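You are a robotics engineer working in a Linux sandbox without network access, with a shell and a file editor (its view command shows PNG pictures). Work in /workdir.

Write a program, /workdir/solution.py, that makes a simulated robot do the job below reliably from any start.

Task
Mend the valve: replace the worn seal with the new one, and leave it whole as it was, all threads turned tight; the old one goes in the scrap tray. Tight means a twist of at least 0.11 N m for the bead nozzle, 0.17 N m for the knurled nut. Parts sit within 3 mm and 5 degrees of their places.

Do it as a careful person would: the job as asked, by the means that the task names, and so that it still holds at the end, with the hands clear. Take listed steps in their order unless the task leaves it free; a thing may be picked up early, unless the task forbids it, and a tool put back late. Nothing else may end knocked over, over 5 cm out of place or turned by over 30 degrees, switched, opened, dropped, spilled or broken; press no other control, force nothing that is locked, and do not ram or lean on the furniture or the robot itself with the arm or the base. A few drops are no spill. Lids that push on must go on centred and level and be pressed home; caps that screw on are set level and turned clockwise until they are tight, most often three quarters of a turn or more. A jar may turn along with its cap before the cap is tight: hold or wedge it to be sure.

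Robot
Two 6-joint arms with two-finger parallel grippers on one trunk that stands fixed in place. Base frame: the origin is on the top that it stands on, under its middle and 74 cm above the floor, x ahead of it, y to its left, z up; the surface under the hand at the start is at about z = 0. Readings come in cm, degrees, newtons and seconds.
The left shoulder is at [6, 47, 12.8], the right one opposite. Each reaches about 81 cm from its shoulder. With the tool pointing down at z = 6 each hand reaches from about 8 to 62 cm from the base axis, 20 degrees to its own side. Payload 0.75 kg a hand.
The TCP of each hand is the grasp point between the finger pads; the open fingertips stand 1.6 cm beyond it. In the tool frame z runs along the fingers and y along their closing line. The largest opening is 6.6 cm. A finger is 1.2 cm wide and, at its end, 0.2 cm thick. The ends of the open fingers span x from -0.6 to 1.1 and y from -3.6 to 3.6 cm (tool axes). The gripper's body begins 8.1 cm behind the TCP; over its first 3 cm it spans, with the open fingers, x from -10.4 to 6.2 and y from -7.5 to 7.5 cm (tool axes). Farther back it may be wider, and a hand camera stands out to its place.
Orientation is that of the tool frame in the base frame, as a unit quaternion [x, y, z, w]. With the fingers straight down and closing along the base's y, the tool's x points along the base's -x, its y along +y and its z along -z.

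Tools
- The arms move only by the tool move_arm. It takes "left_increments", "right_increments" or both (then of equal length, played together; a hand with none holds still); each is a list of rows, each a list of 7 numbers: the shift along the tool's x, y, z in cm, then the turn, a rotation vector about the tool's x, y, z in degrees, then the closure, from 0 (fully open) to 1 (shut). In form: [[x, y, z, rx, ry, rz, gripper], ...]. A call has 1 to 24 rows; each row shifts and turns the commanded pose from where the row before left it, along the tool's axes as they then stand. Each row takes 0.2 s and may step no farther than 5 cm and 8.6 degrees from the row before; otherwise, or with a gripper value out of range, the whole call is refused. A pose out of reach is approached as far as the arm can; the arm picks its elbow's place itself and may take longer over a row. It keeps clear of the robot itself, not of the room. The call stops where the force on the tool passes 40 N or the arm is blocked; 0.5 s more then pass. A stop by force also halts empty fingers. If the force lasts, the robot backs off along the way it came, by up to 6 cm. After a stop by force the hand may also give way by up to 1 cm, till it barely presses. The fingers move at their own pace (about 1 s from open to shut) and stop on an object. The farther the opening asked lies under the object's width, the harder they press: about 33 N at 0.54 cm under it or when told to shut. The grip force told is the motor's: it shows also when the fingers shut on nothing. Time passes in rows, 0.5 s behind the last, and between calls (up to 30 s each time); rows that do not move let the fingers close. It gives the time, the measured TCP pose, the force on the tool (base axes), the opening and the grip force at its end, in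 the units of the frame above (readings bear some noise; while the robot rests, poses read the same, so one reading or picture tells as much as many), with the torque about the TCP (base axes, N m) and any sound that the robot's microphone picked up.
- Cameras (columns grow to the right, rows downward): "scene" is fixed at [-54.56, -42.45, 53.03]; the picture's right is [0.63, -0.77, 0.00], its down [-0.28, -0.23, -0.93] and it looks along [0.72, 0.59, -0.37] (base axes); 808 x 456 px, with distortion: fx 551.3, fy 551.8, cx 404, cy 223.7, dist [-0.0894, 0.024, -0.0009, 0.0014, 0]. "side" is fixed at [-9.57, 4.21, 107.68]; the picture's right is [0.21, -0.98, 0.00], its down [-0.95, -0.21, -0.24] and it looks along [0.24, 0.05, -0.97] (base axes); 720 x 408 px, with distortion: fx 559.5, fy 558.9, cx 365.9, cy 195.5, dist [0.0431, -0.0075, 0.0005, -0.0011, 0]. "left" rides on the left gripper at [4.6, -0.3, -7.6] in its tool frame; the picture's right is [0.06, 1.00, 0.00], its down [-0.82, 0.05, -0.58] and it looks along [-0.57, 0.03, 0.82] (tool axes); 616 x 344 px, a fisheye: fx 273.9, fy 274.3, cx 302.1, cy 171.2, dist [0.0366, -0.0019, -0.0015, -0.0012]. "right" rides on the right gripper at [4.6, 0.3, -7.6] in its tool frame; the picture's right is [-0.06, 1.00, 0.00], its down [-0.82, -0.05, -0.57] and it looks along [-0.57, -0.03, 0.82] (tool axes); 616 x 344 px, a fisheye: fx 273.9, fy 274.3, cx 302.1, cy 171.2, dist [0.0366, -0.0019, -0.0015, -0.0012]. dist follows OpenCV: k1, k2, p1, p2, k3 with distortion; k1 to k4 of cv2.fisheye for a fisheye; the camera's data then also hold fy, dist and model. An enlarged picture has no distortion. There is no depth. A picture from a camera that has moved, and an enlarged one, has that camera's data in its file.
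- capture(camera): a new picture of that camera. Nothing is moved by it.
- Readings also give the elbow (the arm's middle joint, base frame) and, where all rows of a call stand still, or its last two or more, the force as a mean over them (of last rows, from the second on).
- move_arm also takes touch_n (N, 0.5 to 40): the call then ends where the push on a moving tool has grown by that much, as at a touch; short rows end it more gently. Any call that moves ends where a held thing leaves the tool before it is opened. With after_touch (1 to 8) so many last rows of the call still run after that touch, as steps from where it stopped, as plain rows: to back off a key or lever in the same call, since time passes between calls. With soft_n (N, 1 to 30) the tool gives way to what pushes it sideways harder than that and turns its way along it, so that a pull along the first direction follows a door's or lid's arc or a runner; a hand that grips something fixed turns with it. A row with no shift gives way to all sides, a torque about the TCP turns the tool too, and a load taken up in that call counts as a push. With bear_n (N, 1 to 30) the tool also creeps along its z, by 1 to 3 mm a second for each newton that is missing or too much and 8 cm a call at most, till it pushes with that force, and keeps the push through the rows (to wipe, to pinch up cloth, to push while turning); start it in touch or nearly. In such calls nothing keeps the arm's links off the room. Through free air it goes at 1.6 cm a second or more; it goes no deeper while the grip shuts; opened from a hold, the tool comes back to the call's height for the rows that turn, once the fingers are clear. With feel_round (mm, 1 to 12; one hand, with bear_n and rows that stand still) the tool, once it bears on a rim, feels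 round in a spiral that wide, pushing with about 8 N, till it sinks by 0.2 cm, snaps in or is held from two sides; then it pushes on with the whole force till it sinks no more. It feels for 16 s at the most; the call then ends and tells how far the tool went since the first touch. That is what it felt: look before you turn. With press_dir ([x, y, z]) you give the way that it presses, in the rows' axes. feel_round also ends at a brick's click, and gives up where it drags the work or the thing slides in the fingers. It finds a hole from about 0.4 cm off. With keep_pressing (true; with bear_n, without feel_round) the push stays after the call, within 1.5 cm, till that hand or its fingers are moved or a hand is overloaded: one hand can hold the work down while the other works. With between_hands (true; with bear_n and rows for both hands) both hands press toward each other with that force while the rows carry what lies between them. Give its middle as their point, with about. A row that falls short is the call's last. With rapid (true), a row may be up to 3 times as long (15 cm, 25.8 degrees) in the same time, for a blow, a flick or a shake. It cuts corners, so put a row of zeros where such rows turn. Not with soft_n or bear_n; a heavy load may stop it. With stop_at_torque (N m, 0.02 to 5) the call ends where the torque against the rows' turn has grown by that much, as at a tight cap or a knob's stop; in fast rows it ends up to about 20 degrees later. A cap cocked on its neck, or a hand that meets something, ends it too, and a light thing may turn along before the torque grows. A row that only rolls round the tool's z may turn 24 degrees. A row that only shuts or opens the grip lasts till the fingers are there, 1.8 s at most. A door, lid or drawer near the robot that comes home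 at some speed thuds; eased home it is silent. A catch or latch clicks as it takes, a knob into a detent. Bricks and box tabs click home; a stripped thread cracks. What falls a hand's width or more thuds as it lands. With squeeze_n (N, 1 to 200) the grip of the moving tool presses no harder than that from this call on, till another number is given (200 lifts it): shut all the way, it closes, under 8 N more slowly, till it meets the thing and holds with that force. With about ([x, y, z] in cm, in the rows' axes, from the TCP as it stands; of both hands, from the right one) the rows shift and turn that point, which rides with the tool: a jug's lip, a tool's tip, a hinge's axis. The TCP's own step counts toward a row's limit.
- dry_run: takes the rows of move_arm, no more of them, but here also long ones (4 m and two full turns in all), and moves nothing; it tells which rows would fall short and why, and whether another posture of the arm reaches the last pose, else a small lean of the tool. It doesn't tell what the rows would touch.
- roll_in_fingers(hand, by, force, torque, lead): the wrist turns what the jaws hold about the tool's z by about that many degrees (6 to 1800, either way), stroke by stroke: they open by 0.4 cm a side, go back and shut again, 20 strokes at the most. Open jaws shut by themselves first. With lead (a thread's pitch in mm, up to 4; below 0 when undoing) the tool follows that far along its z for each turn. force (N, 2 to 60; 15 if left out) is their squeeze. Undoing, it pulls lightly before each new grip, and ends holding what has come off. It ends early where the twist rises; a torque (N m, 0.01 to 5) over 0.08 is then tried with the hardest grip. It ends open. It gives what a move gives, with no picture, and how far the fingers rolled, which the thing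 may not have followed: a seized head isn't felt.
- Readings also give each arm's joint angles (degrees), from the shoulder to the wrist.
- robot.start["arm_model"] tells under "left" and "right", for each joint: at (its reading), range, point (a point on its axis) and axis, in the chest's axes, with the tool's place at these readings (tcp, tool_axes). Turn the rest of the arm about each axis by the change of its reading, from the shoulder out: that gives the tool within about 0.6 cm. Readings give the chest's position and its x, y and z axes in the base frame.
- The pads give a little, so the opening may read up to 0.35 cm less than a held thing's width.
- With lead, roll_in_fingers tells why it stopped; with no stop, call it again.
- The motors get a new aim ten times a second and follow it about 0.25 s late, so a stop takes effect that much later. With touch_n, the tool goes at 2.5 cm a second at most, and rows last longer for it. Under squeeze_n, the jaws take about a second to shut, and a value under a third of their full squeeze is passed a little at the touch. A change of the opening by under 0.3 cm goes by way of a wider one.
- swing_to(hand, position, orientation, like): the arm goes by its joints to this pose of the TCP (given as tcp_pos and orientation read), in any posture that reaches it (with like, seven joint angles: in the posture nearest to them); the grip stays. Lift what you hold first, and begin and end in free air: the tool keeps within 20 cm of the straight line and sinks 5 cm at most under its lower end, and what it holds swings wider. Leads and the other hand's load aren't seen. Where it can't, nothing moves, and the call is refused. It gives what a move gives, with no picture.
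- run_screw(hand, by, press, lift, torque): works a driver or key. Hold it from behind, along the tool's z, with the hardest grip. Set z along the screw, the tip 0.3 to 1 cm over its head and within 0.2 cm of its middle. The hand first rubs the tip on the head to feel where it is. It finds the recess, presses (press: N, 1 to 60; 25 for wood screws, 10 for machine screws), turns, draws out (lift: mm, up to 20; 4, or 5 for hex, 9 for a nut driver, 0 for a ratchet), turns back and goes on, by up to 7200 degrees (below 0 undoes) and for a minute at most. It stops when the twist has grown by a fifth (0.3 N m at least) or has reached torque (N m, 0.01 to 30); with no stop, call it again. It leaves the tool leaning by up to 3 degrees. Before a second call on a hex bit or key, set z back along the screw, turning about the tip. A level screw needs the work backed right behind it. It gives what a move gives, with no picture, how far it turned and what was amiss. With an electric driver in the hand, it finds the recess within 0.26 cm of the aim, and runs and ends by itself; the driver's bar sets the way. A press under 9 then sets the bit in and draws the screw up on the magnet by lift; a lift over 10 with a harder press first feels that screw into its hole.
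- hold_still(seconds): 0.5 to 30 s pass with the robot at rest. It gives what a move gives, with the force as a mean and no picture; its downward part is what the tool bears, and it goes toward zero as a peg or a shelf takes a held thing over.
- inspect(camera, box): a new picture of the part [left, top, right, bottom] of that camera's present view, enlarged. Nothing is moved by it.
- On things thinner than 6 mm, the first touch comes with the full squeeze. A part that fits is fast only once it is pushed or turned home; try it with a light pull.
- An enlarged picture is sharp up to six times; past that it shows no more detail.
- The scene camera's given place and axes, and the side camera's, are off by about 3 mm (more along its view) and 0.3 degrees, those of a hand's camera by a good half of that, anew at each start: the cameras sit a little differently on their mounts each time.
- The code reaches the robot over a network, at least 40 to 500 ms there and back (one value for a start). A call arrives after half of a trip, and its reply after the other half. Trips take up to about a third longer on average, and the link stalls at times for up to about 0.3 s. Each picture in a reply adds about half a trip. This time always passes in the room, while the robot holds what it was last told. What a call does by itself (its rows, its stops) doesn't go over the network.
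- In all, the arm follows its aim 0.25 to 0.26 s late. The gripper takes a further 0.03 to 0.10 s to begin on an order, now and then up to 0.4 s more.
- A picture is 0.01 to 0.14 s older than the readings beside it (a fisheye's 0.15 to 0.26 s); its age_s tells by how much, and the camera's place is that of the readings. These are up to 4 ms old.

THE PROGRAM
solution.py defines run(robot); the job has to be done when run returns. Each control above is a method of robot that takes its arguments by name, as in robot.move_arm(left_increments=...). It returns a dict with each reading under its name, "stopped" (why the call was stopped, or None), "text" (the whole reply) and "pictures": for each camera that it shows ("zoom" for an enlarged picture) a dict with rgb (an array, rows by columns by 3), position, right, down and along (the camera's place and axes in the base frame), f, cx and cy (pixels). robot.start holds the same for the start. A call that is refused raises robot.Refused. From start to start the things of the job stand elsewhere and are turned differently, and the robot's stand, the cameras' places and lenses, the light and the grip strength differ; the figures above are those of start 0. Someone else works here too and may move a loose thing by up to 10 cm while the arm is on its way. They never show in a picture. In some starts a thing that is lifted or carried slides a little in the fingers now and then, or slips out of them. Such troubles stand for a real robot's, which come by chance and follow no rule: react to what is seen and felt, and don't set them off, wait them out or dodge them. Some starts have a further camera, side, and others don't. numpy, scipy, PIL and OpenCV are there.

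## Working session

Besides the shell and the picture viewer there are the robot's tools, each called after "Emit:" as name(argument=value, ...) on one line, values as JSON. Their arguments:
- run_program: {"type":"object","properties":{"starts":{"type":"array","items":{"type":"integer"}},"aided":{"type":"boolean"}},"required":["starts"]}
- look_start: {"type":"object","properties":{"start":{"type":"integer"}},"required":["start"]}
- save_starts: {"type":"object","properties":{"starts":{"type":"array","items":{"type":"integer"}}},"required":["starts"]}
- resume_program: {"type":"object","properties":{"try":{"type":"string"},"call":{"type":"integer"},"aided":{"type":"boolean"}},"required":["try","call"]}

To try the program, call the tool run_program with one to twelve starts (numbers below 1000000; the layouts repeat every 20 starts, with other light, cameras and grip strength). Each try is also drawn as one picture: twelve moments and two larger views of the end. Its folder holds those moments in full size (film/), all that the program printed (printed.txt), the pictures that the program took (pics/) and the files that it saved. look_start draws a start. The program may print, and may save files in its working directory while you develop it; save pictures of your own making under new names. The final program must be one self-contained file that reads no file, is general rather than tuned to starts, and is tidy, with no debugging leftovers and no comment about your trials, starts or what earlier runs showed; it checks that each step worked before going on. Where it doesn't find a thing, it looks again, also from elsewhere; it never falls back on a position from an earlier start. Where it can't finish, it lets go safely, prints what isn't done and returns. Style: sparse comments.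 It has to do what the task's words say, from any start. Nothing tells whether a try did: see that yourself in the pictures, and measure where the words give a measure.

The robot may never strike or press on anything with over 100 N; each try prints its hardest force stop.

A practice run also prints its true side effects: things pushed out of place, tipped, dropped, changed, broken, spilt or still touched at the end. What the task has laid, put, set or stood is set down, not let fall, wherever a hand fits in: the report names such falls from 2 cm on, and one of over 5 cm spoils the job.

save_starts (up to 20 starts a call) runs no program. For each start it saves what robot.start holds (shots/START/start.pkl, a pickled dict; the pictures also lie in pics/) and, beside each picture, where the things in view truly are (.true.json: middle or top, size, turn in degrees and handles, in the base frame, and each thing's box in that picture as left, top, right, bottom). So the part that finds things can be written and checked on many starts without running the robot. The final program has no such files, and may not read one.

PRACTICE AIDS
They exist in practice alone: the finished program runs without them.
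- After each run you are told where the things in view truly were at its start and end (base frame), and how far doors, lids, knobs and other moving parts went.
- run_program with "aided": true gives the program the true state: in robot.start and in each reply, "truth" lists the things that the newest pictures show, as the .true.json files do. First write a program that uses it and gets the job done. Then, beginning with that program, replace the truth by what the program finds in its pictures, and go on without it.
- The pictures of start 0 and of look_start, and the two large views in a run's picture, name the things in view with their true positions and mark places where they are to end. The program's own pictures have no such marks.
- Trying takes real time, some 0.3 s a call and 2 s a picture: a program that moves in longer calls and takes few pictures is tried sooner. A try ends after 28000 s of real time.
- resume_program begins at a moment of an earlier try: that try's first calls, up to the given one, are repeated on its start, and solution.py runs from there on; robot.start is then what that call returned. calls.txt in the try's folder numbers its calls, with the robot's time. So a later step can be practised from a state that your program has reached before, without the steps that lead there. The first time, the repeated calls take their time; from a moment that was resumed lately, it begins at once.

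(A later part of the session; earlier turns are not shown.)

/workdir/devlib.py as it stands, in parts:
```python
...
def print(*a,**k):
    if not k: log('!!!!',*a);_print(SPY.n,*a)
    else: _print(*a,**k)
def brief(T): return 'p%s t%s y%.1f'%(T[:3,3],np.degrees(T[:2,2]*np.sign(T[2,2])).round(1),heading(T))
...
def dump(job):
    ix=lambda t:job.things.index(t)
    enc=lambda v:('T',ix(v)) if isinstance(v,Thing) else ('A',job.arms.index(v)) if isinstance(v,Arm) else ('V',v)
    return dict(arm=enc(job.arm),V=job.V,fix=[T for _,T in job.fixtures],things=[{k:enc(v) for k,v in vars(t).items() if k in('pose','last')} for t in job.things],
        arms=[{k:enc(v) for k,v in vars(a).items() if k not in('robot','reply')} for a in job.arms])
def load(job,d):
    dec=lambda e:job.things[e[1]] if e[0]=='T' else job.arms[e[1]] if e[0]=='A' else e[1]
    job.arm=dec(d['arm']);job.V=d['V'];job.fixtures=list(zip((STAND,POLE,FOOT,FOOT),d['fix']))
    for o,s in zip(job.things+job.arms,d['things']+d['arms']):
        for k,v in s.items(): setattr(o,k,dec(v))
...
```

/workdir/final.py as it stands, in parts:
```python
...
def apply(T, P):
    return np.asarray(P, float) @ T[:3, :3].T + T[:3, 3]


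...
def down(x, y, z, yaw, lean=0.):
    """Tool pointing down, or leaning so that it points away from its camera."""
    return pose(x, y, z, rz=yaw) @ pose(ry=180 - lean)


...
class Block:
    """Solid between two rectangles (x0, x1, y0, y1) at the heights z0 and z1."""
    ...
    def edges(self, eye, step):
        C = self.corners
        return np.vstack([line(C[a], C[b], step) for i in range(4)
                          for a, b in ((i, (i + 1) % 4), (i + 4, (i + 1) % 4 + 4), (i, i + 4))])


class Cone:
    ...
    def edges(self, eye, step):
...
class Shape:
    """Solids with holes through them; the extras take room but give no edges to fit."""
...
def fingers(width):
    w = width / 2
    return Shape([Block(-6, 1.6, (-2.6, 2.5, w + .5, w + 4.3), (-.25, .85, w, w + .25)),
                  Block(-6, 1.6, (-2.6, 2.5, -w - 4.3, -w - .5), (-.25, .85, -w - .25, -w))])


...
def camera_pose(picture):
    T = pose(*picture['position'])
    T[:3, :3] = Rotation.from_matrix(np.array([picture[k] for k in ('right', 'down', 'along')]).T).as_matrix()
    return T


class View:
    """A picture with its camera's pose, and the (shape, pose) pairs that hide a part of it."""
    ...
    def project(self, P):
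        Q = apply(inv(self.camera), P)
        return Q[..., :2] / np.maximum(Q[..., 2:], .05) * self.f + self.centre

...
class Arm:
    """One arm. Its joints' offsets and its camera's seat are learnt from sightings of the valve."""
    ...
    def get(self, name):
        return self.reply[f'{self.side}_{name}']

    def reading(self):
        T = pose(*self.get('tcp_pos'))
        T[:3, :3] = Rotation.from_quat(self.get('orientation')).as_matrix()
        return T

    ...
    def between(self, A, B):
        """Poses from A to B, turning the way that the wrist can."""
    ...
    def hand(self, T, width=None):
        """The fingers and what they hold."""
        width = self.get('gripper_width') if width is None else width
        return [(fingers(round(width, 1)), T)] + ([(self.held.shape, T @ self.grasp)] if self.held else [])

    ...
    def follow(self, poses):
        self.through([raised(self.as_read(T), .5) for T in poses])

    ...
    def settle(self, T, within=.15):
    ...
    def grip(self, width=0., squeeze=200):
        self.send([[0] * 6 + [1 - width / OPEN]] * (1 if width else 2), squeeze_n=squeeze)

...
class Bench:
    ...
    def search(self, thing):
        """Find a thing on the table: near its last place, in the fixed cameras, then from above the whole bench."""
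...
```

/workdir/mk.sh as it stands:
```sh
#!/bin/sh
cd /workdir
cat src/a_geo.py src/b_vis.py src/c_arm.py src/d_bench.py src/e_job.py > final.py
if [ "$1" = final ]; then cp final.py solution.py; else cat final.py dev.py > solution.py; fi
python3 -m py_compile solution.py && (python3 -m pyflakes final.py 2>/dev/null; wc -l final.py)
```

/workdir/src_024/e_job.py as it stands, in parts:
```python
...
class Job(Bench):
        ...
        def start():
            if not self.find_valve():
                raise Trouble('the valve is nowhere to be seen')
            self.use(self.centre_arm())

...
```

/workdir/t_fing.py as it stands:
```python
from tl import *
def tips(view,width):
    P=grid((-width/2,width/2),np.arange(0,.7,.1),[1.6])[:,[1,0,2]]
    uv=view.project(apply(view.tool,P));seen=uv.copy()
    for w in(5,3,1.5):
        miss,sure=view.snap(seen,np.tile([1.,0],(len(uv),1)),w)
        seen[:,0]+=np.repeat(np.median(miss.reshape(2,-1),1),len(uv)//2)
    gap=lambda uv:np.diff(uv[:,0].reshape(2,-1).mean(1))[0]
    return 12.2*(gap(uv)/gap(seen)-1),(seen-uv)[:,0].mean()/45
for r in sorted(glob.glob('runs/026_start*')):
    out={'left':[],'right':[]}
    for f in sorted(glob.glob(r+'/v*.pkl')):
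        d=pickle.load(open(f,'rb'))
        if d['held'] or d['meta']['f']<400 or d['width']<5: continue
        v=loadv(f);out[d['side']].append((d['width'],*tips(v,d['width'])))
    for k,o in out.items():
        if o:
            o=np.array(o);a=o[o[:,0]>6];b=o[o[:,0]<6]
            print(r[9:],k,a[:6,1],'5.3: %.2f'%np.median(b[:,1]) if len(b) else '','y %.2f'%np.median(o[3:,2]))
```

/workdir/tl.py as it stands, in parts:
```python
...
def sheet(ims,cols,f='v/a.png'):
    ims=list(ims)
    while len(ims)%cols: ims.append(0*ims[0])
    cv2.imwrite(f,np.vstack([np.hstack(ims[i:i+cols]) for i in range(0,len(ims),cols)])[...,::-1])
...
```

```bash
cd /workdir && cat > expg.py <<'EOF'

import pickle
def run(robot):
    arm=Arm(robot,'right');out=[]
    def shot():
        arm.reply=robot.hold_still(seconds=.5)
        T=arm.reading()
        for cam in('scene','side'):
            p=robot.start['pictures'][cam];v=View(p,camera_pose(p))
            u,w=v.project(apply(T,[0,0,-7]));r=75 if cam=='scene' else 110
            H,W=p['rgb'].shape[:2]
            z=robot.inspect(camera=cam,box=[int(max(u-r,0)),int(max(w-r,0)),int(min(u+r,W)),int(min(w+r,H))])['pictures']['zoom']
            out.append((T,arm.get('gripper_width'),z))
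    for yaw in(39,129,):
        arm.follow(arm.between(arm.reading(),down(25,-25,14,yaw)));arm.settle(down(25,-25,14,yaw));shot()
    arm.grip(3.2);shot()
    arm.follow(arm.between(arm.reading(),down(25,-25,14,39)));shot()
    pickle.dump(out,open('hand.pkl','wb'))
EOF
./mk.sh && cat final.py expg.py > solution.py
```

```text
1327 final.py
```

Emit:
run_program(starts=[1], aided=true)

```text
start 1: the program ran to its end; ended at 18 s after 18 calls; force stops 0; side effects: none; picture: runs/027_start1/film.png
truly, at the start (base frame, cm): seal middle [22.7, -23.5, 1.0], turned 150.0 degrees; valve housing middle [25.2, -10.0, 8.6], turned -90.0 degrees; nozzle plate middle [26.0, -10.0, 11.6], turned -90.0 degrees; bead nozzle middle [26.0, -10.0, 14.5], turned -90.0 degrees; knurled nut middle [26.0, -5.4, 13.0], turned -90.0 degrees; knurled nut middle [26.0, -14.6, 13.0], turned -90.0 degrees; scrap tray top [17.5, 23.0, 0.4], turned -90.0 degrees; leaflet middle [51.0, -7.8, 13.3], turned -74.0 degrees; scrap tray middle [17.5, 23.0, 1.3], turned -90.0 degrees
truly, at the end (base frame, cm): seal middle [22.7, -23.5, 1.0], turned 150.0 degrees; valve housing middle [25.2, -10.0, 8.6], turned -90.0 degrees; nozzle plate middle [26.0, -10.0, 11.6], turned -90.0 degrees; bead nozzle middle [26.0, -10.0, 14.5], turned -90.0 degrees; knurled nut middle [26.0, -5.4, 13.0], turned -90.0 degrees; knurled nut middle [26.0, -14.6, 13.0], turned -90.0 degrees; scrap tray top [17.5, 23.0, 0.4], turned -90.0 degrees; leaflet middle [51.0, -7.8, 13.3], turned -74.0 degrees; scrap tray middle [17.5, 23.0, 1.3], turned -90.0 degrees
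```

```bash
cd /workdir && cat > t17.py <<'EOF'
from tl import *
out=pickle.load(open('runs/027_start1/hand.pkl','rb'))
W2=Shape([Block(-12,-8.1,(-2.6,2.6,-7.5,7.5)),Block(-14,-8.1,(-10.4,6.2,-2.5,2.5)),Block(-8.1,-5.8,(2.6,7,-2.5,2.5))])
ims=[]
for T,w,p in out:
    v=View(p,camera_pose(p));v.rgb=p['rgb']
    im=(255*(v.rgb/255.)**.5).astype(np.uint8)
    for sh in(W2,fingers(round(w,1))):
        E=sh.edges(np.zeros(3),.3)
        for u,ww in v.project(apply(T,E[:,:3])).round().astype(int):
            if 0<=u<im.shape[1] and 0<=ww<im.shape[0]: im[ww,u]=(255,255,0)
    ims.append(cv2.resize(im,(500,500)))
    print(p['rgb'].shape,brief(T) if 0 else T[:3,3])
sheet(ims,4)
EOF
python3 t17.py
```

```text
(455, 808, 3) [ 24.98 -25.02  14.14]
(411, 720, 3) [ 24.98 -25.02  14.14]
(455, 808, 3) [ 25.01 -24.98  14.15]
(411, 720, 3) [ 25.01 -24.98  14.15]
(455, 808, 3) [ 25.04 -25.05  14.08]
(411, 720, 3) [ 25.04 -25.05  14.08]
(455, 808, 3) [ 25.02 -25.25  14.24]
(411, 720, 3) [ 25.02 -25.25  14.24]
```

View /workdir/v/a.png

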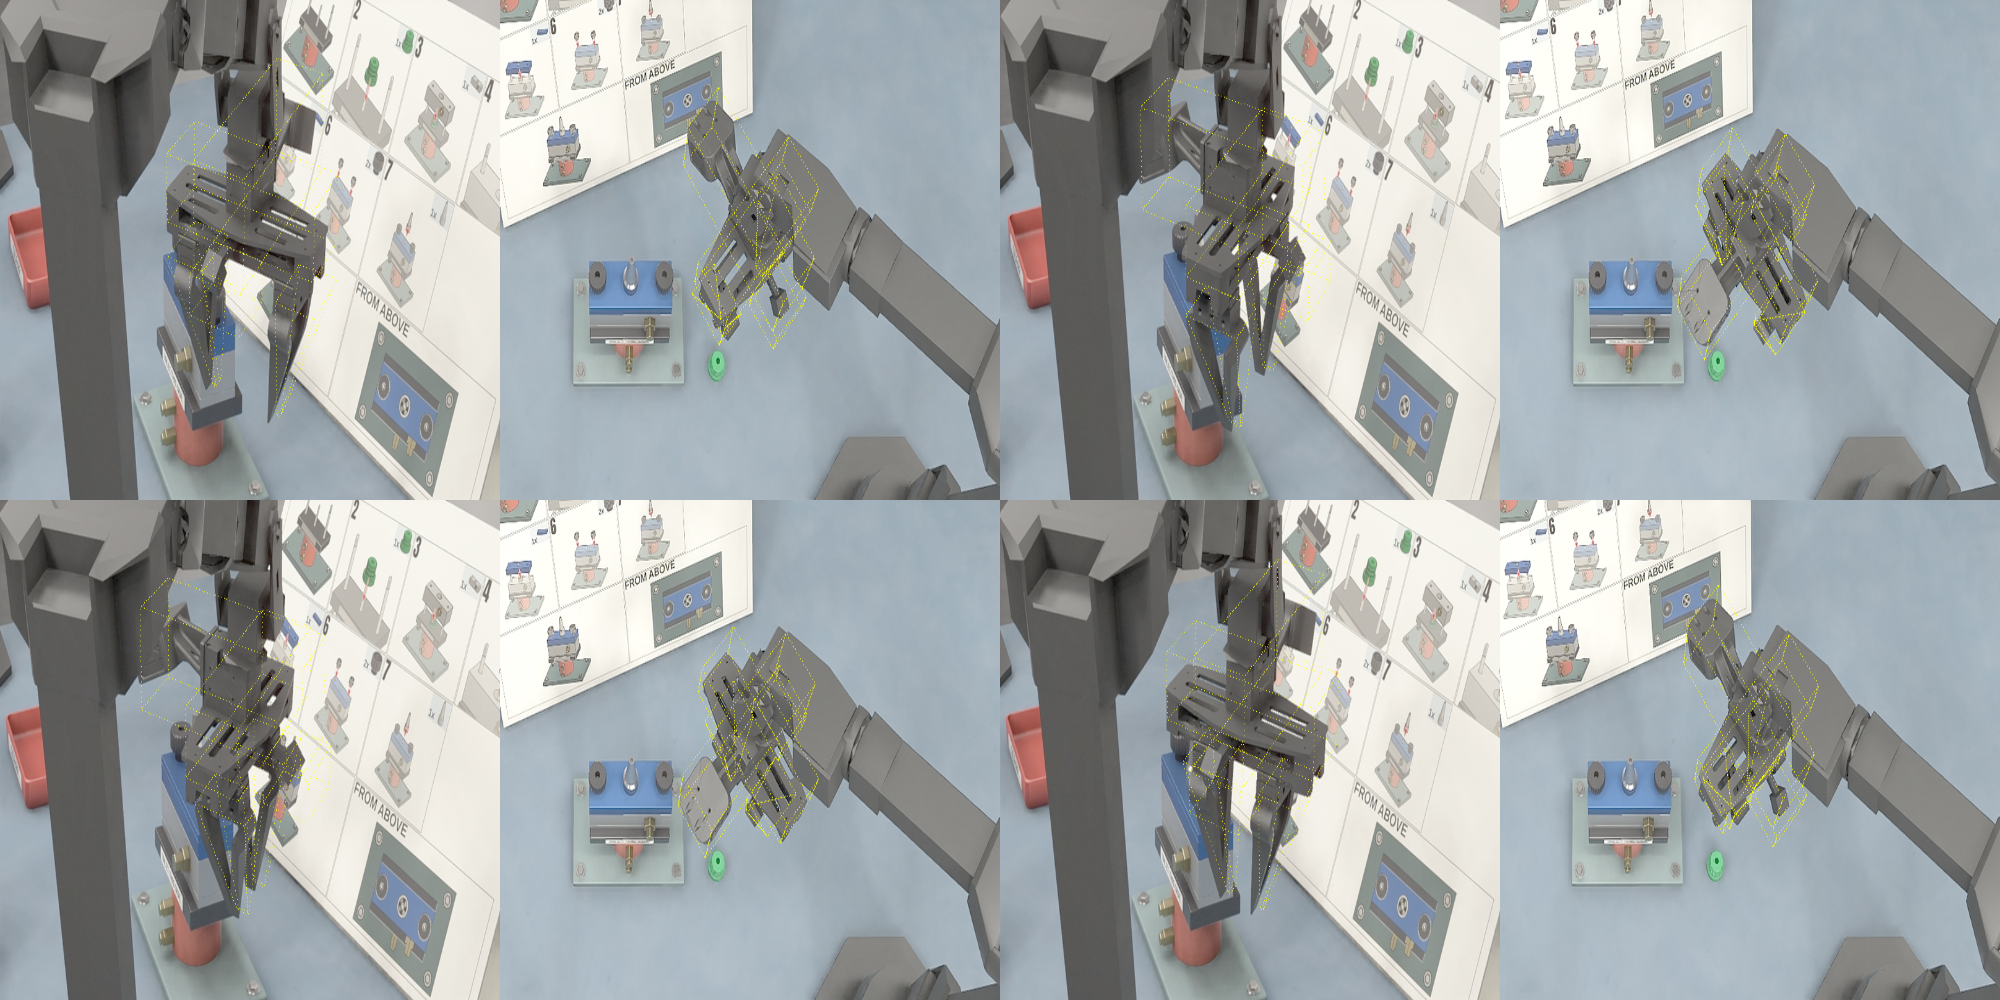

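```bash
cd /workdir && grep -n "==== step" runs/026_start15/log.txt | cut -c1-70; awk '/==== step 9/,/==== step 10/' runs/026_start15/log.txt | awk '/push_home/,0' | sed 's/  */ /g; s/\[ /[/g; s/ \]/]/g' | cut -c1-150
```

```text
2:   0    0.0 ==== step 0 find the valve real 0 cpu 1
16:  20   34.0 ==== step 1 find the new seal real 72 cpu 14
23:  28   42.9 ==== step 2 take off the knurled nut real 101 cpu 16
87:  96  175.9 ==== step 3 take off the knurled nut real 323 cpu 26
164: 176  336.3 ==== step 4 take off the nozzle plate real 493 cpu 44
210: 221  398.4 ==== step 5 take off the needle seat real 575 cpu 51
263: 269  458.1 ==== step 6 take off the valve housing real 687 cpu 59
315: 320  524.2 ==== step 7 take off the worn seal real 835 cpu 68
369: 377  595.1 ==== step 8 fit the new seal real 965 cpu 75
424: 435  664.3 ==== step 9 fit the valve housing real 1087 cpu 82
560: 559  871.1 ==== step 10 fit the needle seat real 1414 cpu 103
608: 609  933.5 ==== step 11 fit the nozzle plate real 1529 cpu 111
675: 677 1027.2 ==== step 12 screw on the knurled nut real 1689 cpu 12
844: 853 1296.4 ==== step 13 screw on the knurled nut real 2013 cpu 13
959: 974 1507.0 ==== step 14 tighten the bead nozzle real 2263 cpu 143
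980: 994 1530.7 ==== step 15 scrap the worn seal real 2296 cpu 145
 455 692.1 >> push_home 
 463 703.1 travel right p[-0. 0.21 18.53] t[-0.2 0.4] y89.9 miss [-0.1 0.06 0.21 0.23 -0.09 -0.19] calls 8
 465 704.2 measure valve housing True [0.81, 0.56] slid [-0.1 -0.12 -0. 0.05 0.14 0.11] g [0.09 -0.12 2.28] tilt 0.3 p[-0.05 0.03 16.47] t[-0.2 -0.1] 
 467 708.0 adv p[-0.01 -0.03 15.99] t[-0.2 -0.] y0.3 load [-4.8 -0.17] F [1.4, 1.8, -4.4] Mz -0.06 w 3.94 33.3
 468 709.3 adv p[0.06 -0.02 15.74] t[-0. -0.] y0.0 load [-1.3 0.07] F [5.0, 10.5, -0.9] Mz -0.01 w 3.94 33.2
 469 710.6 adv p[0.05 -0.05 14.9] t[0. 0.2] y0.1 load [-0.8 0.09] F [7.5, 11.2, -0.4] Mz 0.0 w 3.94 32.9
 470 711.9 adv p[0.05 -0.06 14.29] t[0. 0.2] y0.1 load [-1. 0.04] F [6.3, 12.0, -0.6] Mz 0.02 w 3.94 33.1
 471 713.2 adv p[0.04 -0.16 13.88] t[0. 0.2] y-0.1 load [-1.5 0.01] F [5.6, 11.0, -1.1] Mz -0.01 w 3.94 32.8
 472 714.4 adv p[0.04 -0.1 13.58] t[-0.1 -0.1] y-0.1 load [-1.3 0.04] F [5.6, 11.3, -0.9] Mz 0.0 w 3.94 32.6
 472 714.4 lower True p[0.04 -0.1 13.58] t[-0.1 -0.1] y-0.1 load [-1.3 0.04] F [5.6, 11.3, -0.9] Mz 0.0 w 3.94 32.6
 473 715.8 adv p[0.03 -0.06 13.5] t[-0.1 -0.3] y-0.1 load [-0.7 0.01] F [4.6, 8.4, -1.6] Mz 0.0 w 3.94 32.9
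 474 717.1 adv p[-0.03 -0.09 13.35] t[0. -0.1] y-0.1 load [-4.6 -0.19] F [-1.9, -2.4, -5.5] Mz -0.02 w 3.94 33.1
 474 717.1 lower False p[-0.03 -0.09 13.35] t[0. -0.1] y-0.1 load [-4.6 -0.19] F [-1.9, -2.4, -5.5] Mz -0.02 w 3.94 33.1
 475 721.4 wiggle None p[0.03 -0.2 13.55] t[-0. -0.3] y0.0 load [-4.7 -0.28] F [-4.3, -6.7, -5.6] Mz 0.0 w 3.94 32.7
 476 722.6 adv p[-0.05 -0.17 13.56] t[-0.1 -0.3] y0.0 load [-3.9 -0.06] F [-2.5, -4.9, -4.8] Mz -0.01 w 3.94 32.5
 477 723.7 adv p[0.02 -0.05 13.44] t[-0.1 -0.6] y0.1 load [-4.4 -0.05] F [-3.5, -5.3, -5.3] Mz 0.04 w 3.94 33.4
 478 724.8 adv p[0.03 -0. 13.01] t[-0.2 -0.4] y-0.4 load [-5.2 -0.23] F [-4.5, -7.7, -6.1] Mz -0.01 w 3.94 32.8
 478 724.8 lower False p[0.03 -0. 13.01] t[-0.2 -0.4] y-0.4 load [-5.2 -0.23] F [-4.5, -7.7, -6.1] Mz -0.01 w 3.94 32.8
 479 729.1 wiggle None p[-0.03 0.05 12.27] t[0.1 0.2] y0.0 load [-5.5 -0.29] F [-1.5, -3.1, -6.4] Mz -0.03 w 3.94 33.5
 480 730.1 adv p[-0.03 0.05 12.31] t[0.1 0.2] y0.0 load [-5. -0.25] F [-3.2, -4.4, -5.9] Mz 0.02 w 3.94 33.1
 480 730.1 lower False p[-0.03 0.05 12.31] t[0.1 0.2] y0.0 load [-5. -0.25] F [-3.2, -4.4, -5.9] Mz 0.02 w 3.94 33.1
 481 734.4 wiggle None p[-0.04 0.15 12.97] t[-0.5 -0.9] y-0.3 load [-5.1 -0.25] F [-4.5, -7.5, -6.0] Mz -0.02 w 3.94 32.2
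 482 735.6 adv p[-0.03 0.14 12.99] t[-0.4 -0.7] y-0.1 load [-4.8 -0.37] F [-5.0, -5.5, -5.7] Mz -0.07 w 3.94 33.0
 482 735.6 lower False p[-0.03 0.14 12.99] t[-0.4 -0.7] y-0.1 load [-4.8 -0.37] F [-5.0, -5.5, -5.7] Mz -0.07 w 3.94 33.0
 483 739.9 wiggle None p[-0.01 0.13 12.14] t[-0.1 -0.2] y0.0 load [-9. -0.24] F [-1.6, 0.1, -9.9] Mz -0.03 w 3.94 33.4
 485 741.1 measure valve housing True [0.8, 0.8] slid [-0.04 -0.01 0. 0.62 3.89 0.23] g [0.16 -0.14 2.29] tilt -3.6 p[-0.08 -0.06 12.16] t[-0.7 3.8] y
 485 741.1 >> withdraw
 487 743.8 measure valve housing True [0.8, 0.8] slid [-0. -0. 0. 0.14 -0.04 -0.01] g [0.15 -0.15 2.29] tilt -3.6 p[-0.07 -0.04 12.19] t[-0.9 3.8] y-0
 488 746.7 adv p[-0. 0.03 12.43] t[-0.3 2.4] y-0.2 load [5.6 0.26] F [6.6, 11.3, -2.2] Mz 0.05 w 3.94 32.7
 489 748.1 adv p[-0.02 0.01 12.99] t[-0.2 1.5] y-0.2 load [3. 0.19] F [5.1, 9.3, -4.8] Mz -0.05 w 3.94 33.3
 490 749.4 adv p[-0.06 -0.17 13.82] t[0.1 0.8] y0.2 load [4.2 0.17] F [1.9, 4.1, -3.6] Mz 0.02 w 3.94 32.8
 491 750.7 adv p[-0.02 -0.1 14.74] t[0. 0.2] y0.2 load [2.4 0.18] F [0.2, 3.0, -5.4] Mz -0.02 w 3.94 33.1
 492 751.6 adv p[-0.02 -0.12 15.15] t[0. 0.1] y0.2 load [1.7 0.08] F [-2.3, -3.1, -6.1] Mz -0.01 w 3.94 33.0
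 492 751.6 lift True p[-0.02 -0.12 15.15] t[0. 0.1] y0.2 load [1.7 0.08] F [-2.3, -3.1, -6.1] Mz -0.01 w 3.94 33.0
 493 752.8 adv p[-0.03 -0.1 16.3] t[-0.2 -0.4] y0.3 load [-1.2 -0.06] F [-3.4, -4.8, -7.3] Mz 0.0 w 3.94 33.1
 493 752.8 lift True p[-0.03 -0.1 16.3] t[-0.2 -0.4] y0.3 load [-1.2 -0.06] F [-3.4, -4.8, -7.3] Mz 0.0 w 3.94 33.1
 495 753.9 measure valve housing True [0.81, 0.81] slid [-0. 0. 0. 0.06 -0.06 -0.01] g [0.15 -0.15 2.29] tilt -3.5 p[-0.08 -0.2 16.33] t[-0.3 -0.4] y0
 496 756.6 adv p[0.06 0.04 16.2] t[-0.3 -0.7] y-0.3 load [6.2 0.17] F [2.3, 3.2, -1.1] Mz 0.0 w 3.94 33.0
 497 758.0 adv p[0.04 -0. 15.59] t[-0.2 -0.3] y-0.4 load [5.3 0.17] F [1.3, 0.1, -2.0] Mz -0.01 w 3.94 33.1
 498 759.1 adv p[0.07 0.02 15.25] t[-0.2 -0.3] y-0.3 load [6.2 0.26] F [1.5, 2.2, -1.1] Mz -0.01 w 3.94 32.8
 499 760.4 adv p[0.03 -0.04 14.64] t[-0. 0.] y0.1 load [5.6 0.25] F [1.2, 2.8, -1.7] Mz 0.0 w 3.94 33.1
 500 761.6 adv p[0.03 -0. 14.31] t[0.1 -0.1] y0.1 load [6.8 0.27] F [1.6, 3.2, -0.5] Mz 0.02 w 3.94 32.7
 501 762.7 adv p[0.05 0.04 13.56] t[0. 0.1] y0.1 load [5.3 0.22] F [2.7, 5.3, -2.0] Mz 0.0 w 3.94 33.0
 501 762.7 lower True p[0.05 0.04 13.56] t[0. 0.1] y0.1 load [5.3 0.22] F [2.7, 5.3, -2.0] Mz 0.0 w 3.94 33.0
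 502 763.7 adv p[0.06 0.03 13.39] t[0. 0.1] y0.2 load [1.4 0.03] F [3.0, 6.1, -0.6] Mz 0.0 w 3.94 33.3
 503 764.8 adv p[0.04 0.06 12.57] t[0. 0.3] y0.1 load [0.4 0.01] F [4.7, 8.3, -1.6] Mz 0.02 w 3.94 33.6
 504 765.9 adv p[0.03 0.03 12.16] t[0. 0.3] y-0.2 load [1.4 -0.12] F [6.5, 9.5, -0.6] Mz 0.01 w 3.94 33.3
 505 767.0 adv p[0.01 0.03 12.08] t[-0. 0.2] y-0.2 load [2.6 -0.07] F [6.1, 9.5, 0.6] Mz -0.02 w 3.94 32.9
 506 768.1 adv p[0.02 0.04 12.05] t[-0.2 -0.2] y-0.1 load [4.8 0.24] F [5.7, 9.6, 2.8] Mz 0.04 w 3.94 32.3
 506 768.1 lower False p[0.02 0.04 12.05] t[-0.2 -0.2] y-0.1 load [4.8 0.24] F [5.7, 9.6, 2.8] Mz 0.04 w 3.94 32.3
 507 772.6 wiggle None p[0.07 0.06 12.06] t[-0.5 -1.2] y0.5 load [-3.1 -0.32] F [2.3, 5.0, -5.1] Mz -0.01 w 3.94 32.6
 508 773.7 adv p[0.01 0.07 12.14] t[-0.5 -1.1] y-0.1 load [-6.7 -0.4] F [-1.6, -0.2, -8.7] Mz -0.03 w 3.94 32.5
 508 773.7 lower False p[0.01 0.07 12.14] t[-0.5 -1.1] y-0.1 load [-6.7 -0.4] F [-1.6, -0.2, -8.7] Mz -0.03 w 3.94 32.5
 509 778.0 wiggle None p[0.01 0.05 11.66] t[-0.2 -0.5] y-0.2 load [-7.1 -0.4] F [0.1, 2.1, -9.1] Mz 0.04 w 3.94 32.3
 510 779.4 adv p[0.02 0.05 11.67] t[-0.2 -0.4] y-0.2 load [-4.2 -0.4] F [1.6, 3.5, -6.2] Mz -0.05 w 3.94 32.9
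 510 779.4 lower False p[0.02 0.05 11.67] t[-0.2 -0.4] y-0.2 load [-4.2 -0.4] F [1.6, 3.5, -6.2] Mz -0.05 w 3.94 32.9
 511 783.6 wiggle None p[0.02 0.07 11.33] t[-0.3 -0.3] y-0.2 load [-9.9 -0.4] F [0.9, 5.0, -11.9] Mz -0.08 w 3.94 33.2
 513 784.9 measure valve housing True [0.81, 0.81] slid [-0.02 -0.01 0.01 0.43 0.55 -0.12] g [0.14 -0.17 2.3] tilt -4.1 p[-0.03 -0.03 11.39] t[-0.8 0.
 513 784.9 >> withdraw
 515 787.6 measure valve housing True [0.81, 0.81] slid [0. -0. -0. 0.1 0. -0.] g [0.14 -0.18 2.3] tilt -4.1 p[-0.03 -0.03 11.4] t[-0.9 0.3] y-0.1 TRU
 516 790.5 adv p[0.05 0.08 11.98] t[-0.5 0.1] y-0.0 load [-2.8 -0.02] F [1.4, 2.6, -11.9] Mz -0.05 w 3.94 33.2
 517 791.8 adv p[0.02 0.04 12.35] t[-0.3 0.] y-0.1 load [-3.5 -0.04] F [2.8, 6.2, -12.6] Mz -0.09 w 3.94 32.9
 518 793.2 adv p[-0.2 -0.32 13.34] t[0.5 0.7] y0.1 load [4.4 0.19] F [-2.7, -5.2, -4.7] Mz -0.03 w 3.94 32.7
 519 794.5 adv p[-0.15 -0.32 14.14] t[0.4 0.6] y0.1 load [2.8 0.19] F [-3.7, -5.4, -6.3] Mz 0.02 w 3.94 33.2
 520 796.0 adv p[-0.07 -0.2 15.16] t[0.1 0.3] y0.1 load [5.7 0.43] F [-1.5, -2.0, -3.4] Mz 0.0 w 3.94 32.2
 520 796.0 lift True p[-0.07 -0.2 15.16] t[0.1 0.3] y0.1 load [5.7 0.43] F [-1.5, -2.0, -3.4] Mz 0.0 w 3.94 32.2
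 521 797.4 adv p[-0.04 -0.11 15.81] t[-0. -0.1] y0.3 load [-4.3 -0.19] F [-4.7, -8.2, -7.7] Mz -0.01 w 3.94 33.0
 521 797.4 lift True p[-0.04 -0.11 15.81] t[-0. -0.1] y0.3 load [-4.3 -0.19] F [-4.7, -8.2, -7.7] Mz -0.01 w 3.94 33.0
 523 798.6 measure valve housing True [0.81, 0.81] slid [-0.01 0.01 0.01 -0.16 -0.12 0.16] g [0.14 -0.16 2.3] tilt -4.0 p[-0.12 -0.2 15.82] t[0.2 -0.1
 524 801.8 adv p[0.02 0.07 15.34] t[0.2 -0.3] y-0.1 load [5. 0.24] F [2.6, 2.0, -1.3] Mz 0.02 w 3.94 32.5
 525 802.9 adv p[0.03 -0.06 14.59] t[0.3 0.2] y-0.2 load [5.3 0.18] F [3.2, 3.8, -1.0] Mz 0.03 w 3.94 33.4
 526 803.8 adv p[0.09 -0. 14.08] t[0.1 0.1] y-0.3 load [5. 0.2] F [4.2, 7.0, -1.3] Mz 0.02 w 3.94 32.9
 527 804.9 adv p[0.05 -0.06 13.45] t[0.3 0.3] y-0.3 load [4.3 0.21] F [5.0, 7.8, -2.0] Mz 0.04 w 3.94 32.9
 527 804.9 lower True p[0.05 -0.06 13.45] t[0.3 0.3] y-0.3 load [4.3 0.21] F [5.0, 7.8, -2.0] Mz 0.04 w 3.94 32.9
 528 806.1 adv p[0.04 0.04 13.05] t[0.1 0.1] y-0.1 load [-1. 0.01] F [7.0, 8.7, -3.0] Mz -0.02 w 3.94 33.0
 529 807.2 adv p[0.01 0.05 12.76] t[0.1 0.1] y-0.1 load [1.5 -0.03] F [6.0, 8.4, -0.5] Mz 0.0 w 3.94 33.0
 530 808.3 adv p[0.01 0.06 12.16] t[-0.1 -0.1] y0.0 load [0.6 -0.07] F [6.5, 11.0, -1.4] Mz -0.03 w 3.94 32.6
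 531 809.5 adv p[0.03 0.05 12.06] t[-0.4 -0.3] y0.1 load [2.6 0.16] F [6.8, 12.1, 0.6] Mz -0.05 w 3.94 32.8
 532 811.0 adv p[0.01 0.05 12.06] t[-0.4 -0.4] y0.1 load [-3.9 -0.16] F [2.4, 5.7, -5.9] Mz -0.12 w 3.94 33.1
 533 812.4 adv p[0.02 0.05 12.06] t[-0.3 -0.4] y-0.1 load [3.9 0.2] F [4.5, 8.1, 1.9] Mz 0.04 w 3.94 32.7
 533 812.4 lower False p[0.02 0.05 12.06] t[-0.3 -0.4] y-0.1 load [3.9 0.2] F [4.5, 8.1, 1.9] Mz 0.04 w 3.94 32.7
 534 816.8 wiggle None p[0.06 0.06 11.24] t[0.1 -0.3] y-0.1 load [-4.9 -0.31] F [2.3, 5.1, -6.9] Mz -0.09 w 3.94 33.1
 535 818.1 adv p[0.06 0.06 11.24] t[0.1 -0.3] y-0.1 load [1. -0.14] F [4.2, 8.5, -1.0] Mz -0.07 w 3.94 32.9
 536 819.2 adv p[0.05 0.08 10.91] t[0.1 -0.2] y-0.1 load [3.1 -0.19] F [6.8, 10.8, 1.1] Mz -0.05 w 3.94 32.4
 536 819.2 lower False p[0.05 0.08 10.91] t[0.1 -0.2] y-0.1 load [3.1 -0.19] F [6.8, 10.8, 1.1] Mz -0.05 w 3.94 32.4
 537 823.5 wiggle None p[0.03 0.05 10.58] t[-0.3 -0.3] y0.0 load [-10.4 -0.5] F [3.7, 6.6, -12.4] Mz -0.02 w 3.94 32.8
 538 824.9 adv p[0.05 0.07 10.51] t[-0.3 -0.3] y-0.0 load [3.1 -0.16] F [6.6, 11.9, 1.1] Mz -0.04 w 3.94 32.9
 539 826.0 adv p[0.02 0.05 10.44] t[-0.3 -0.3] y-0.0 load [-0.4 -0.38] F [3.7, 7.8, -2.4] Mz -0.09 w 3.94 32.8
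 539 826.0 lower False p[0.02 0.05 10.44] t[-0.3 -0.3] y-0.0 load [-0.4 -0.38] F [3.7, 7.8, -2.4] Mz -0.09 w 3.94 32.8
 540 830.2 wiggle None p[0.02 0.05 9.78] t[-0.1 -0.1] y0.1 load [-10.9 -0.55] F [3.3, 7.8, -12.9] Mz -0.09 w 3.94 32.9
 541 831.6 adv p[0.03 0.06 9.79] t[-0.2 -0.] y0.1 load [-0.9 -0.38] F [4.2, 9.0, -2.9] Mz -0.04 w 3.94 32.5
 541 831.6 lower False p[0.03 0.06 9.79] t[-0.2 -0.] y0.1 load [-0.9 -0.38] F [4.2, 9.0, -2.9] Mz -0.04 w 3.94 32.5
 542 835.9 wiggle None p[0.01 0.02 9.19] t[-0. -0.2] y0.1 load [-4.6 -0.2] F [2.1, 5.2, -6.6] Mz -0.26 w 3.94 32.9
 543 837.2 adv p[0.01 0.03 9.2] t[-0.2 -0.] y0.1 load [-1.7 -0.56] F [5.0, 9.2, -3.7] Mz -0.01 w 3.94 33.2
 543 837.2 lower False p[0.01 0.03 9.2] t[-0.2 -0.] y0.1 load [-1.7 -0.56] F [5.0, 9.2, -3.7] Mz -0.01 w 3.94 33.2
 544 841.5 wiggle None p[0.03 -0. 8.62] t[0.1 -0.1] y0.1 load [-12. -0.58] F [5.3, 11.5, -14.0] Mz -0.01 w 3.94 32.5
 545 842.8 adv p[0.03 -0. 8.61] t[-0. -0.] y0.1 load [2.8 -0.31] F [9.8, 18.9, 0.8] Mz -0.01 w 3.94 32.7
 545 842.8 lower False p[0.03 -0. 8.61] t[-0. -0.] y0.1 load [2.8 -0.31] F [9.8, 18.9, 0.8] Mz -0.01 w 3.94 32.7
 546 847.1 wiggle None p[0.03 -0.07 8.24] t[-0.1 -0.3] y0.3 load [-12. -0.63] F [6.5, 12.1, -14.0] Mz 0.01 w 3.94 33.1
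 547 848.3 adv p[0.03 -0.07 8.24] t[-0. -0.] y0.3 load [-7. -0.61] F [4.2, 9.0, -9.0] Mz -0.03 w 3.94 32.8
 547 848.3 lower False p[0.03 -0.07 8.24] t[-0. -0.] y0.3 load [-7. -0.61] F [4.2, 9.0, -9.0] Mz -0.03 w 3.94 32.8
 548 852.6 wiggle None p[0.03 -0.11 7.66] t[0.2 0.6] y-0.0 load [-10. -0.52] F [6.2, 10.3, -12.0] Mz 0.03 w 3.94 32.8
 549 853.9 adv p[0.04 -0.11 7.65] t[0.2 0.6] y-0.0 load [-1.3 -0.26] F [7.9, 14.8, -3.3] Mz 0.02 w 3.94 32.6
 549 853.9 lower False p[0.04 -0.11 7.65] t[0.2 0.6] y-0.0 load [-1.3 -0.26] F [7.9, 14.8, -3.3] Mz 0.02 w 3.94 32.6
 550 858.3 wiggle None p[0.01 -0.13 7.47] t[-0.1 0.1] y-0.2 load [-10. -0.63] F [5.3, 10.3, -12.0] Mz -0.05 w 3.97 32.9
 551 859.8 adv p[0.01 -0.13 7.47] t[0. 0.1] y-0.2 load [0.4 -0.24] F [8.5, 14.3, -1.6] Mz -0.01 w 3.97 33.3
 551 859.8 lower False p[0.01 -0.13 7.47] t[0. 0.1] y-0.2 load [0.4 -0.24] F [8.5, 14.3, -1.6] Mz -0.01 w 3.97 33.3
 552 864.0 wiggle None p[0.02 -0.12 7.09] t[-0.1 -0.1] y-0.1 load [-7.7 -0.25] F [5.8, 12.1, -9.7] Mz -0.06 w 3.96 33.0
 553 865.2 adv p[0.02 -0.12 7.09] t[-0.1 -0.1] y-0.1 load [-3.6 -0.44] F [3.0, 7.1, -5.6] Mz -0.06 w 3.96 32.9
 553 865.2 lower False p[0.02 -0.12 7.09] t[-0.1 -0.1] y-0.1 load [-3.6 -0.44] F [3.0, 7.1, -5.6] Mz -0.06 w 3.96 32.9
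 554 866.3 grip None p[-0.37 -0.51 9.39] t[1.4 -2.7] y90.3 load [1.8 -0.21] F [0.5, -0.8, -0.2] Mz -0.02 w 5.27 0.0
 555 867.6 adv p[-0.53 -0.74 10.82] t[1.9 -2.] y90.3 load [-1.8 0.02] F [0.1, 0.0, -2.0] Mz 0.01 w 5.27 0.0
 556 868.9 adv p[-0.47 -0.61 12.73] t[1.8 -2.2] y90.3 load [-3. -0.05] F [-0.5, 0.0, -3.2] Mz -0.07 w 5.27 0.2
 557 869.9 adv p[-0.46 -0.58 14.78] t[1.8 -2.4] y90.5 load [-2.4 -0.01] F [-0.7, -0.4, -2.6] Mz -0.01 w 5.27 0.0
 557 869.9 lift True p[-0.46 -0.58 14.78] t[1.8 -2.4] y90.5 load [-2.4 -0.01] F [-0.7, -0.4, -2.6] Mz -0.01 w 5.27 0.0
 559 871.1 spot valve housing True [0.84, 'sh0.93'] p[-0.03 -0.06 7.08] t[-0.7 0.3] y-0.1 exp [0. 0. 7.] TRUE [([-0.9, -0.1, 8.6], 0.0, 0)]
 559 871.1 ==== step 10 fit the needle seat real 1414 cpu 103
```

```bash
cd /workdir && grep -h " spot " runs/026_start*/log.txt runs/025_start*/log.txt | sed 's/  */ /g' | python3 -c "
import sys,re,collections,numpy as np
d=collections.defaultdict(list)
for l in sys.stdin:
    m=re.search(r'spot (.*?) (True|False) \[(.*?)\]',l)
    q=m.group(3).split(',');sh=float(q[-1].strip(\" 'sh\")) if 'sh' in q[-1] else -1
    home=float(re.search(r'exp \[(.*?)\]',l).group(1).split()[2])>5
    d[m.group(1),home,m.group(2)].append((float(q[0]),sh))
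for k in sorted(d):
    a=np.array(d[k]);print(k,len(a),'q',np.sort(a[:,0])[:5],np.median(a[:,0]),'share',np.sort(a[:,1])[:4],np.median(a[:,1]))
"; grep -n "housing" runs/026_start3/log.txt | sed 's/  */ /g' | cut -c1-220
```

```text
('knurled nut', False, 'False') 7 q [0.   0.   0.   0.   0.48] 0.0 share [-1. -1. -1. -1.] -1.0
('knurled nut', False, 'True') 59 q [0.52 0.54 0.55 0.59 0.59] 0.76 share [0.59 0.65 0.65 0.66] 0.76
('knurled nut', True, 'False') 3 q [0.17 0.17 0.18] 0.17 share [-1. -1. -1.] -1.0
('knurled nut', True, 'True') 30 q [0.73 0.74 0.76 0.78 0.78] 0.805 share [0.74 0.76 0.77 0.77] 0.795
('needle seat', False, 'True') 24 q [0.71 0.74 0.75 0.77 0.77] 0.8 share [0.56 0.58 0.62 0.64] 0.68
('needle seat', True, 'True') 8 q [0.75 0.77 0.78 0.79 0.8 ] 0.795 share [0.8  0.82 0.84 0.86] 0.86
('new seal', False, 'False') 1 q [0.02] 0.02 share [-1.] -1.0
('new seal', False, 'True') 33 q [0.7  0.73 0.73 0.73 0.73] 0.76 share [0.95 0.96 0.96 0.96] 0.97
('new seal', True, 'True') 8 q [0.69 0.75 0.75 0.75 0.75] 0.75 share [0.89 0.9  0.91 0.92] 0.92
('nozzle plate', False, 'True') 25 q [0.77 0.78 0.78 0.78 0.79] 0.8 share [0.89 0.89 0.89 0.89] 0.9
('nozzle plate', True, 'True') 8 q [0.79 0.8  0.81 0.81 0.81] 0.81 share [0.87 0.87 0.87 0.87] 0.87
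('scrap tray', False, 'True') 13 q [0.59 0.61 0.61 0.62 0.62] 0.63 share [0.78 0.94 0.94 0.95] 0.96
('valve housing', False, 'False') 1 q [0.05] 0.05 share [-1.] -1.0
('valve housing', False, 'True') 26 q [0.78 0.79 0.79 0.8  0.8 ] 0.81 share [0.81 0.84 0.85 0.91] 0.92
('valve housing', True, 'True') 8 q [0.81 0.81 0.82 0.82 0.82] 0.82 share [0.83 0.93 0.93 0.93] 0.93
('worn seal', False, 'True') 58 q [0.66 0.67 0.68 0.7  0.7 ] 0.74 share [0.83 0.86 0.86 0.86] 0.88
244: 255 452.6 ==== step 6 take off the valve housing real 672 cpu 48
245: 255 452.6 >> pull_off valve housing
263: 274 478.0 measure valve housing True [0.71, 0.71] slid [ 0.04 -0.07 -0.07 1.02 0.19 -0.01] g [ 0.32 -0.09 2.29] tilt -0.3 p[ 0.06 -0.1 7.03] t[-1. 0.3] y-0.2 TRUE [([-0.9, 0.0, 8.6], 0.0, 0)]
280: 292 506.2 measure valve housing True [0.76, 0.76] slid [-0.01 0.01 0. -0.16 -0.33 0. ] g [ 0.31 -0.08 2.29] tilt 0.0 p[ 11.85 -10.44 4.61] t[ 0.1 -0.2] y-0.3 TRUE [([11.0, -10.5, 6.1], 0.0, 1)]
295: 305 523.2 spot valve housing True [0.81, 'sh0.92'] p[ 11.92 -10.48 0.17] t[-0.2 0.1] y-0.1 exp [ 12.02 -10.47 0. ] TRUE [([11.0, -10.5, 1.6], 0.0, 0)]
399: 402 657.0 ==== step 9 fit the valve housing real 1067 cpu 68
400: 402 657.0 >> take valve housing
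403: 408 665.7 spot valve housing True [0.8, 'sh0.92'] p[ 11.91 -10.5 0.16] t[-0.2 0.2] y-0.0 exp [ 11.92 -10.48 0.17] TRUE [([11.0, -10.5, 1.6], 0.0, 0)]
409: 416 675.7 spot valve housing False [0.05] exp [ 11.91 -10.5 0.16] TRUE [([9.0, -20.1, 1.6], 0.0, 0)]
410: 416 675.7 !!!! Trouble: the valve housing is not where it was.
418: 421 683.6 >> search valve housing
420: 424 686.4 hints valve housing [array([ 9.53, -20.18]), array([ 9.53, -20.18])]
422: 427 690.1 spot valve housing True [0.8, 'sh0.91'] p[ 9.94 -20.03 0.15] t[0. 0.1] y-179.6 exp [ 9.53 -20.18 0. ] TRUE [([9.0, -20.1, 1.6], 0.0, 0)]
423: 427 690.1 >> take valve housing
426: 432 698.3 spot valve housing True [0.81, 'sh0.92'] p[ 9.93 -20.06 0.16] t[-0.2 0.1] y-179.7 exp [ 9.94 -20.03 0.15] TRUE [([9.0, -20.1, 1.6], 0.0, 0)]
431: 437 705.1 spot valve housing True [0.8, 'sh0.92'] p[ 9.99 -20.07 0.16] t[-0.4 0.1] y-179.7 exp [ 9.93 -20.06 0.16] TRUE [([9.0, -20.1, 1.6], 0.0, 0)]
444: 452 730.4 measure valve housing True [0.76, 0.76] slid [-0.01 -0.01 -0.05 -0.99 -0.22 -0.14] g [0.2 0.01 2.24] tilt 0.1 p[ 0.02 -0.08 16.1 ] t[-1. 0.5] y0.1 TRUE [([0.8, -0.1, 17.6], 180.0, 1)]
481: 488 776.7 spot valve housing True [0.82, 'sh0.94'] p[ 0.02 -0.04 7.08] t[-0.3 -0.4] y-0.5 exp [0. 0. 7.] TRUE [([0.8, 0.0, 8.6], 180.0, 0)]grep: runs/025_start*/log.txt: No such file or directory
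```

```bash
cd /workdir && time python3 t_fing.py; grep -h "calib" runs/026_start*/log.txt | sed 's/  */ /g' | cut -c1-200
```

```text
start0 left [0.66 0.63 0.61 0.59]  y 0.02
start0 right [0.05 0.05 0.04 0.03 0.03] 5.3: -0.05 y -0.04
start1 left [0.29 0.25 0.22 0.21 0.2 ]  y 0.03
start1 right [0.12 0.12 0.09 0.07 0.07] 5.3: -0.04 y -0.02
start10 left [-0.2  -0.2  -0.06 -0.2  -0.2 ]  y 0.04
start10 right [0.32 0.31 0.29 0.29 0.28] 5.3: 0.18 y 0.01
start12 right [-0.22 -0.21 -0.19 -0.19 -0.19] 5.3: -0.16 y 0.08
start15 left [-0.19 -0.63 -0.6  -0.55]  y -0.04
start15 right [-0.03 -0.07  0.04 -0.08 -0.07] 5.3: -0.04 y -0.12
start18 left [-0.06 -0.1  -0.08 -0.07 -0.05]  y 0.07
start18 right [0.2  0.18 0.14 0.12 0.11] 5.3: 0.01 y 0.07
start2 left [-0.43 -0.4  -0.4  -0.29]  y 0.03
start2 right [ 0.04 -0.04 -0.02 -0.02 -0.02]  y -0.02
start3 left [0.28 0.26 0.22 0.22 0.23]  y 0.01
start3 right [0.09 0.1  0.09 0.05 0.05 0.06] 5.3: 0.05 y -0.03
start4 left [-0.17 -0.16 -0.17 -0.13] 5.3: -0.06 y 0.01
start4 right [-0.01 -0.09 -0.02 -0.07 -0.09] 5.3: -0.07 y 0.11
start6 left [0.25 0.3  0.31 0.24 0.25] 5.3: 0.16 y -0.05
start8 left [-0.02  0.07 -0.01 -0.01]  y -0.04
start8 right [-0.39 -0.49 -0.5  -0.49 -0.02]  y 0.02
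start9 left [ 0.01  0.2   0.19  0.06 -0.08]  y 0.06
start9 right [-0.04  0.04 -0.03 -0.03 -0.04] 5.3: -0.15 y 0.02
 20 31.0 calib right [ 0.43 0.25 -0.03 -1.81 -0.15 0.53 -0.12 -0.07 -0.07 -0.09 0.03 0.04 -0.17 -0.27 -0.11] [16.24 -0.31]
 115 213.3 calib left [-0.61 -0.58 0.01 -0.23 0.73 0.67 -0.1 -0.05 -0.07 -0.1 -0.05 -0.03 0.08 0.49 -0.18] [16.48 0.45]
 20 30.2 calib right [-0.55 -0.15 0.42 1.44 -0.7 -0.83 0.02 0.01 -0.02 -0.18 0.07 0.04 -0.08 -0.18 0.04] [ 26.12 -10.07]
 925 1369.5 calib left [-0.94 -0.56 -0.29 4.02 -0.59 -1.31 -0.12 0.1 0. -0.03 -0.16 -0.08 -0.2 -0.46 0.31] [ 26. -10.35]
 20 32.7 calib right [-0.2 0.9 -2.19 1.45 0.19 1.65 -0.02 -0.05 -0.07 0.01 0.05 0.05 0.05 -0.05 0.07] [36.13 -4.5 ]
1132 1827.8 calib left [ 0.25 0.89 -0.92 -2.22 0.58 -2.49 0. 0. -0.01 0.17 0.13 0.1 0.38 -0.36 -0.13] [36.46 -4.82]
 20 30.1 calib right [ 0.26 0.22 0.17 0.13 -0.71 -0.26 -0.03 0.12 0.1 -0.01 -0.02 -0.01 0.1 0.04 0.03] [36.02 -9.86]
 20 34.0 calib right [ 1.44 0.33 -0.15 -4.29 -0.6 4.54 0.07 0.1 0.08 0.09 0.02 0.02 0.16 -0.31 0.19] [31.33 -0.33]
 110 205.2 calib left [ 0.94 0.46 0.63 -1.56 -2.14 -0.33 -0.08 0.07 0.16 0.11 0.14 0.12 0.28 -0.08 -0.14] [31.45 -0.1 ]
 20 30.2 calib right [-0.71 -0.3 0.57 0.41 -0.61 -0.22 0.09 -0.11 -0.14 -0.1 0.07 0.03 -0.14 -0.58 0.19] [ 31.4 -10.29]
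 858 1311.1 calib left [ 0.24 0.8 -1.22 -3.26 2.59 1.28 0.17 0. 0.01 0.06 0.06 0.01 -0.47 -0.07 0.51] [31.07 -9.78]
 20 35.7 calib right [ 1.53 0.31 -0.25 -3.73 -0.44 3.93 0.04 0.09 0.06 -0.23 0.17 0.13 0.3 -0.34 0.28] [25.98 -0.16]
 42 76.5 calib left [-1.01 0.11 -0.31 4.46 -0.97 0.04 -0.07 0.11 0.12 -0.12 -0.03 -0.01 0.38 -0.9 -0.1 ] [26.07 -0.72]
 20 32.5 calib right [-1.65 -0.5 0.14 2.79 1.04 -0.46 -0.02 0.02 -0.02 -0.05 0.04 0.03 -0.11 0.42 -0.16] [ 30.98 -10.16]
 904 1476.8 calib left [ 0.95 0.51 -0.92 -1.62 -1.05 2.65 0.02 -0.01 -0.06 0.1 0.06 0.02 -0.04 0.41 -0.09] [ 31.05 -10.16]
 20 31.5 calib left [ 0. -0.21 0.37 -0.51 -0.73 0.05 -0.09 -0.04 0.01 -0.01 0.02 0.03 0.02 -0.04 -0. ] [26.2 5.09]
 36 63.7 calib right [ 0.71 0.37 -0.41 -2.88 0.14 -3.09 -0.04 -0.01 -0.07 0.01 0.11 0.07 -0.15 -0.23 -0.1 ] [26.02 4.9 ]
 20 37.2 calib left [ 0.48 -0.49 0.39 -0.08 -2.71 1.06 0.16 -0.02 -0.02 -0.09 -0.03 -0.05 0.02 -0.55 0.24] [31.5 4.98]
 20 32.0 calib left [ 0.83 -0.02 0.19 -1.65 -0.85 -4.13 -0.01 -0.04 -0.02 -0.1 -0.01 0.01 -0.09 -0.37 0.23] [26.02 5.19]
 42 68.4 calib right [ 1.14 0.7 -0.61 -1. -2.86 0.24 0.06 0.04 0.05 0.01 0.01 -0. 0.27 0.01 0.18] [26.37 5.56]
 20 35.0 calib right [ 1.38 0.18 0.48 -3.64 -1.72 -3.83 -0.1 0. -0. -0.02 0.03 0.02 -0.32 0.05 -0.33] [26.38 -5.28]
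 865 1488.4 calib left [ 0.34 0.33 -0.32 -2.36 1.14 -1.75 -0.12 0.13 0.04 -0.01 -0.04 0. -0.56 0.45 0.35] [26.14 -4.88]
real	0m6.866s
user	0m5.783s
sys	0m0.881s
```

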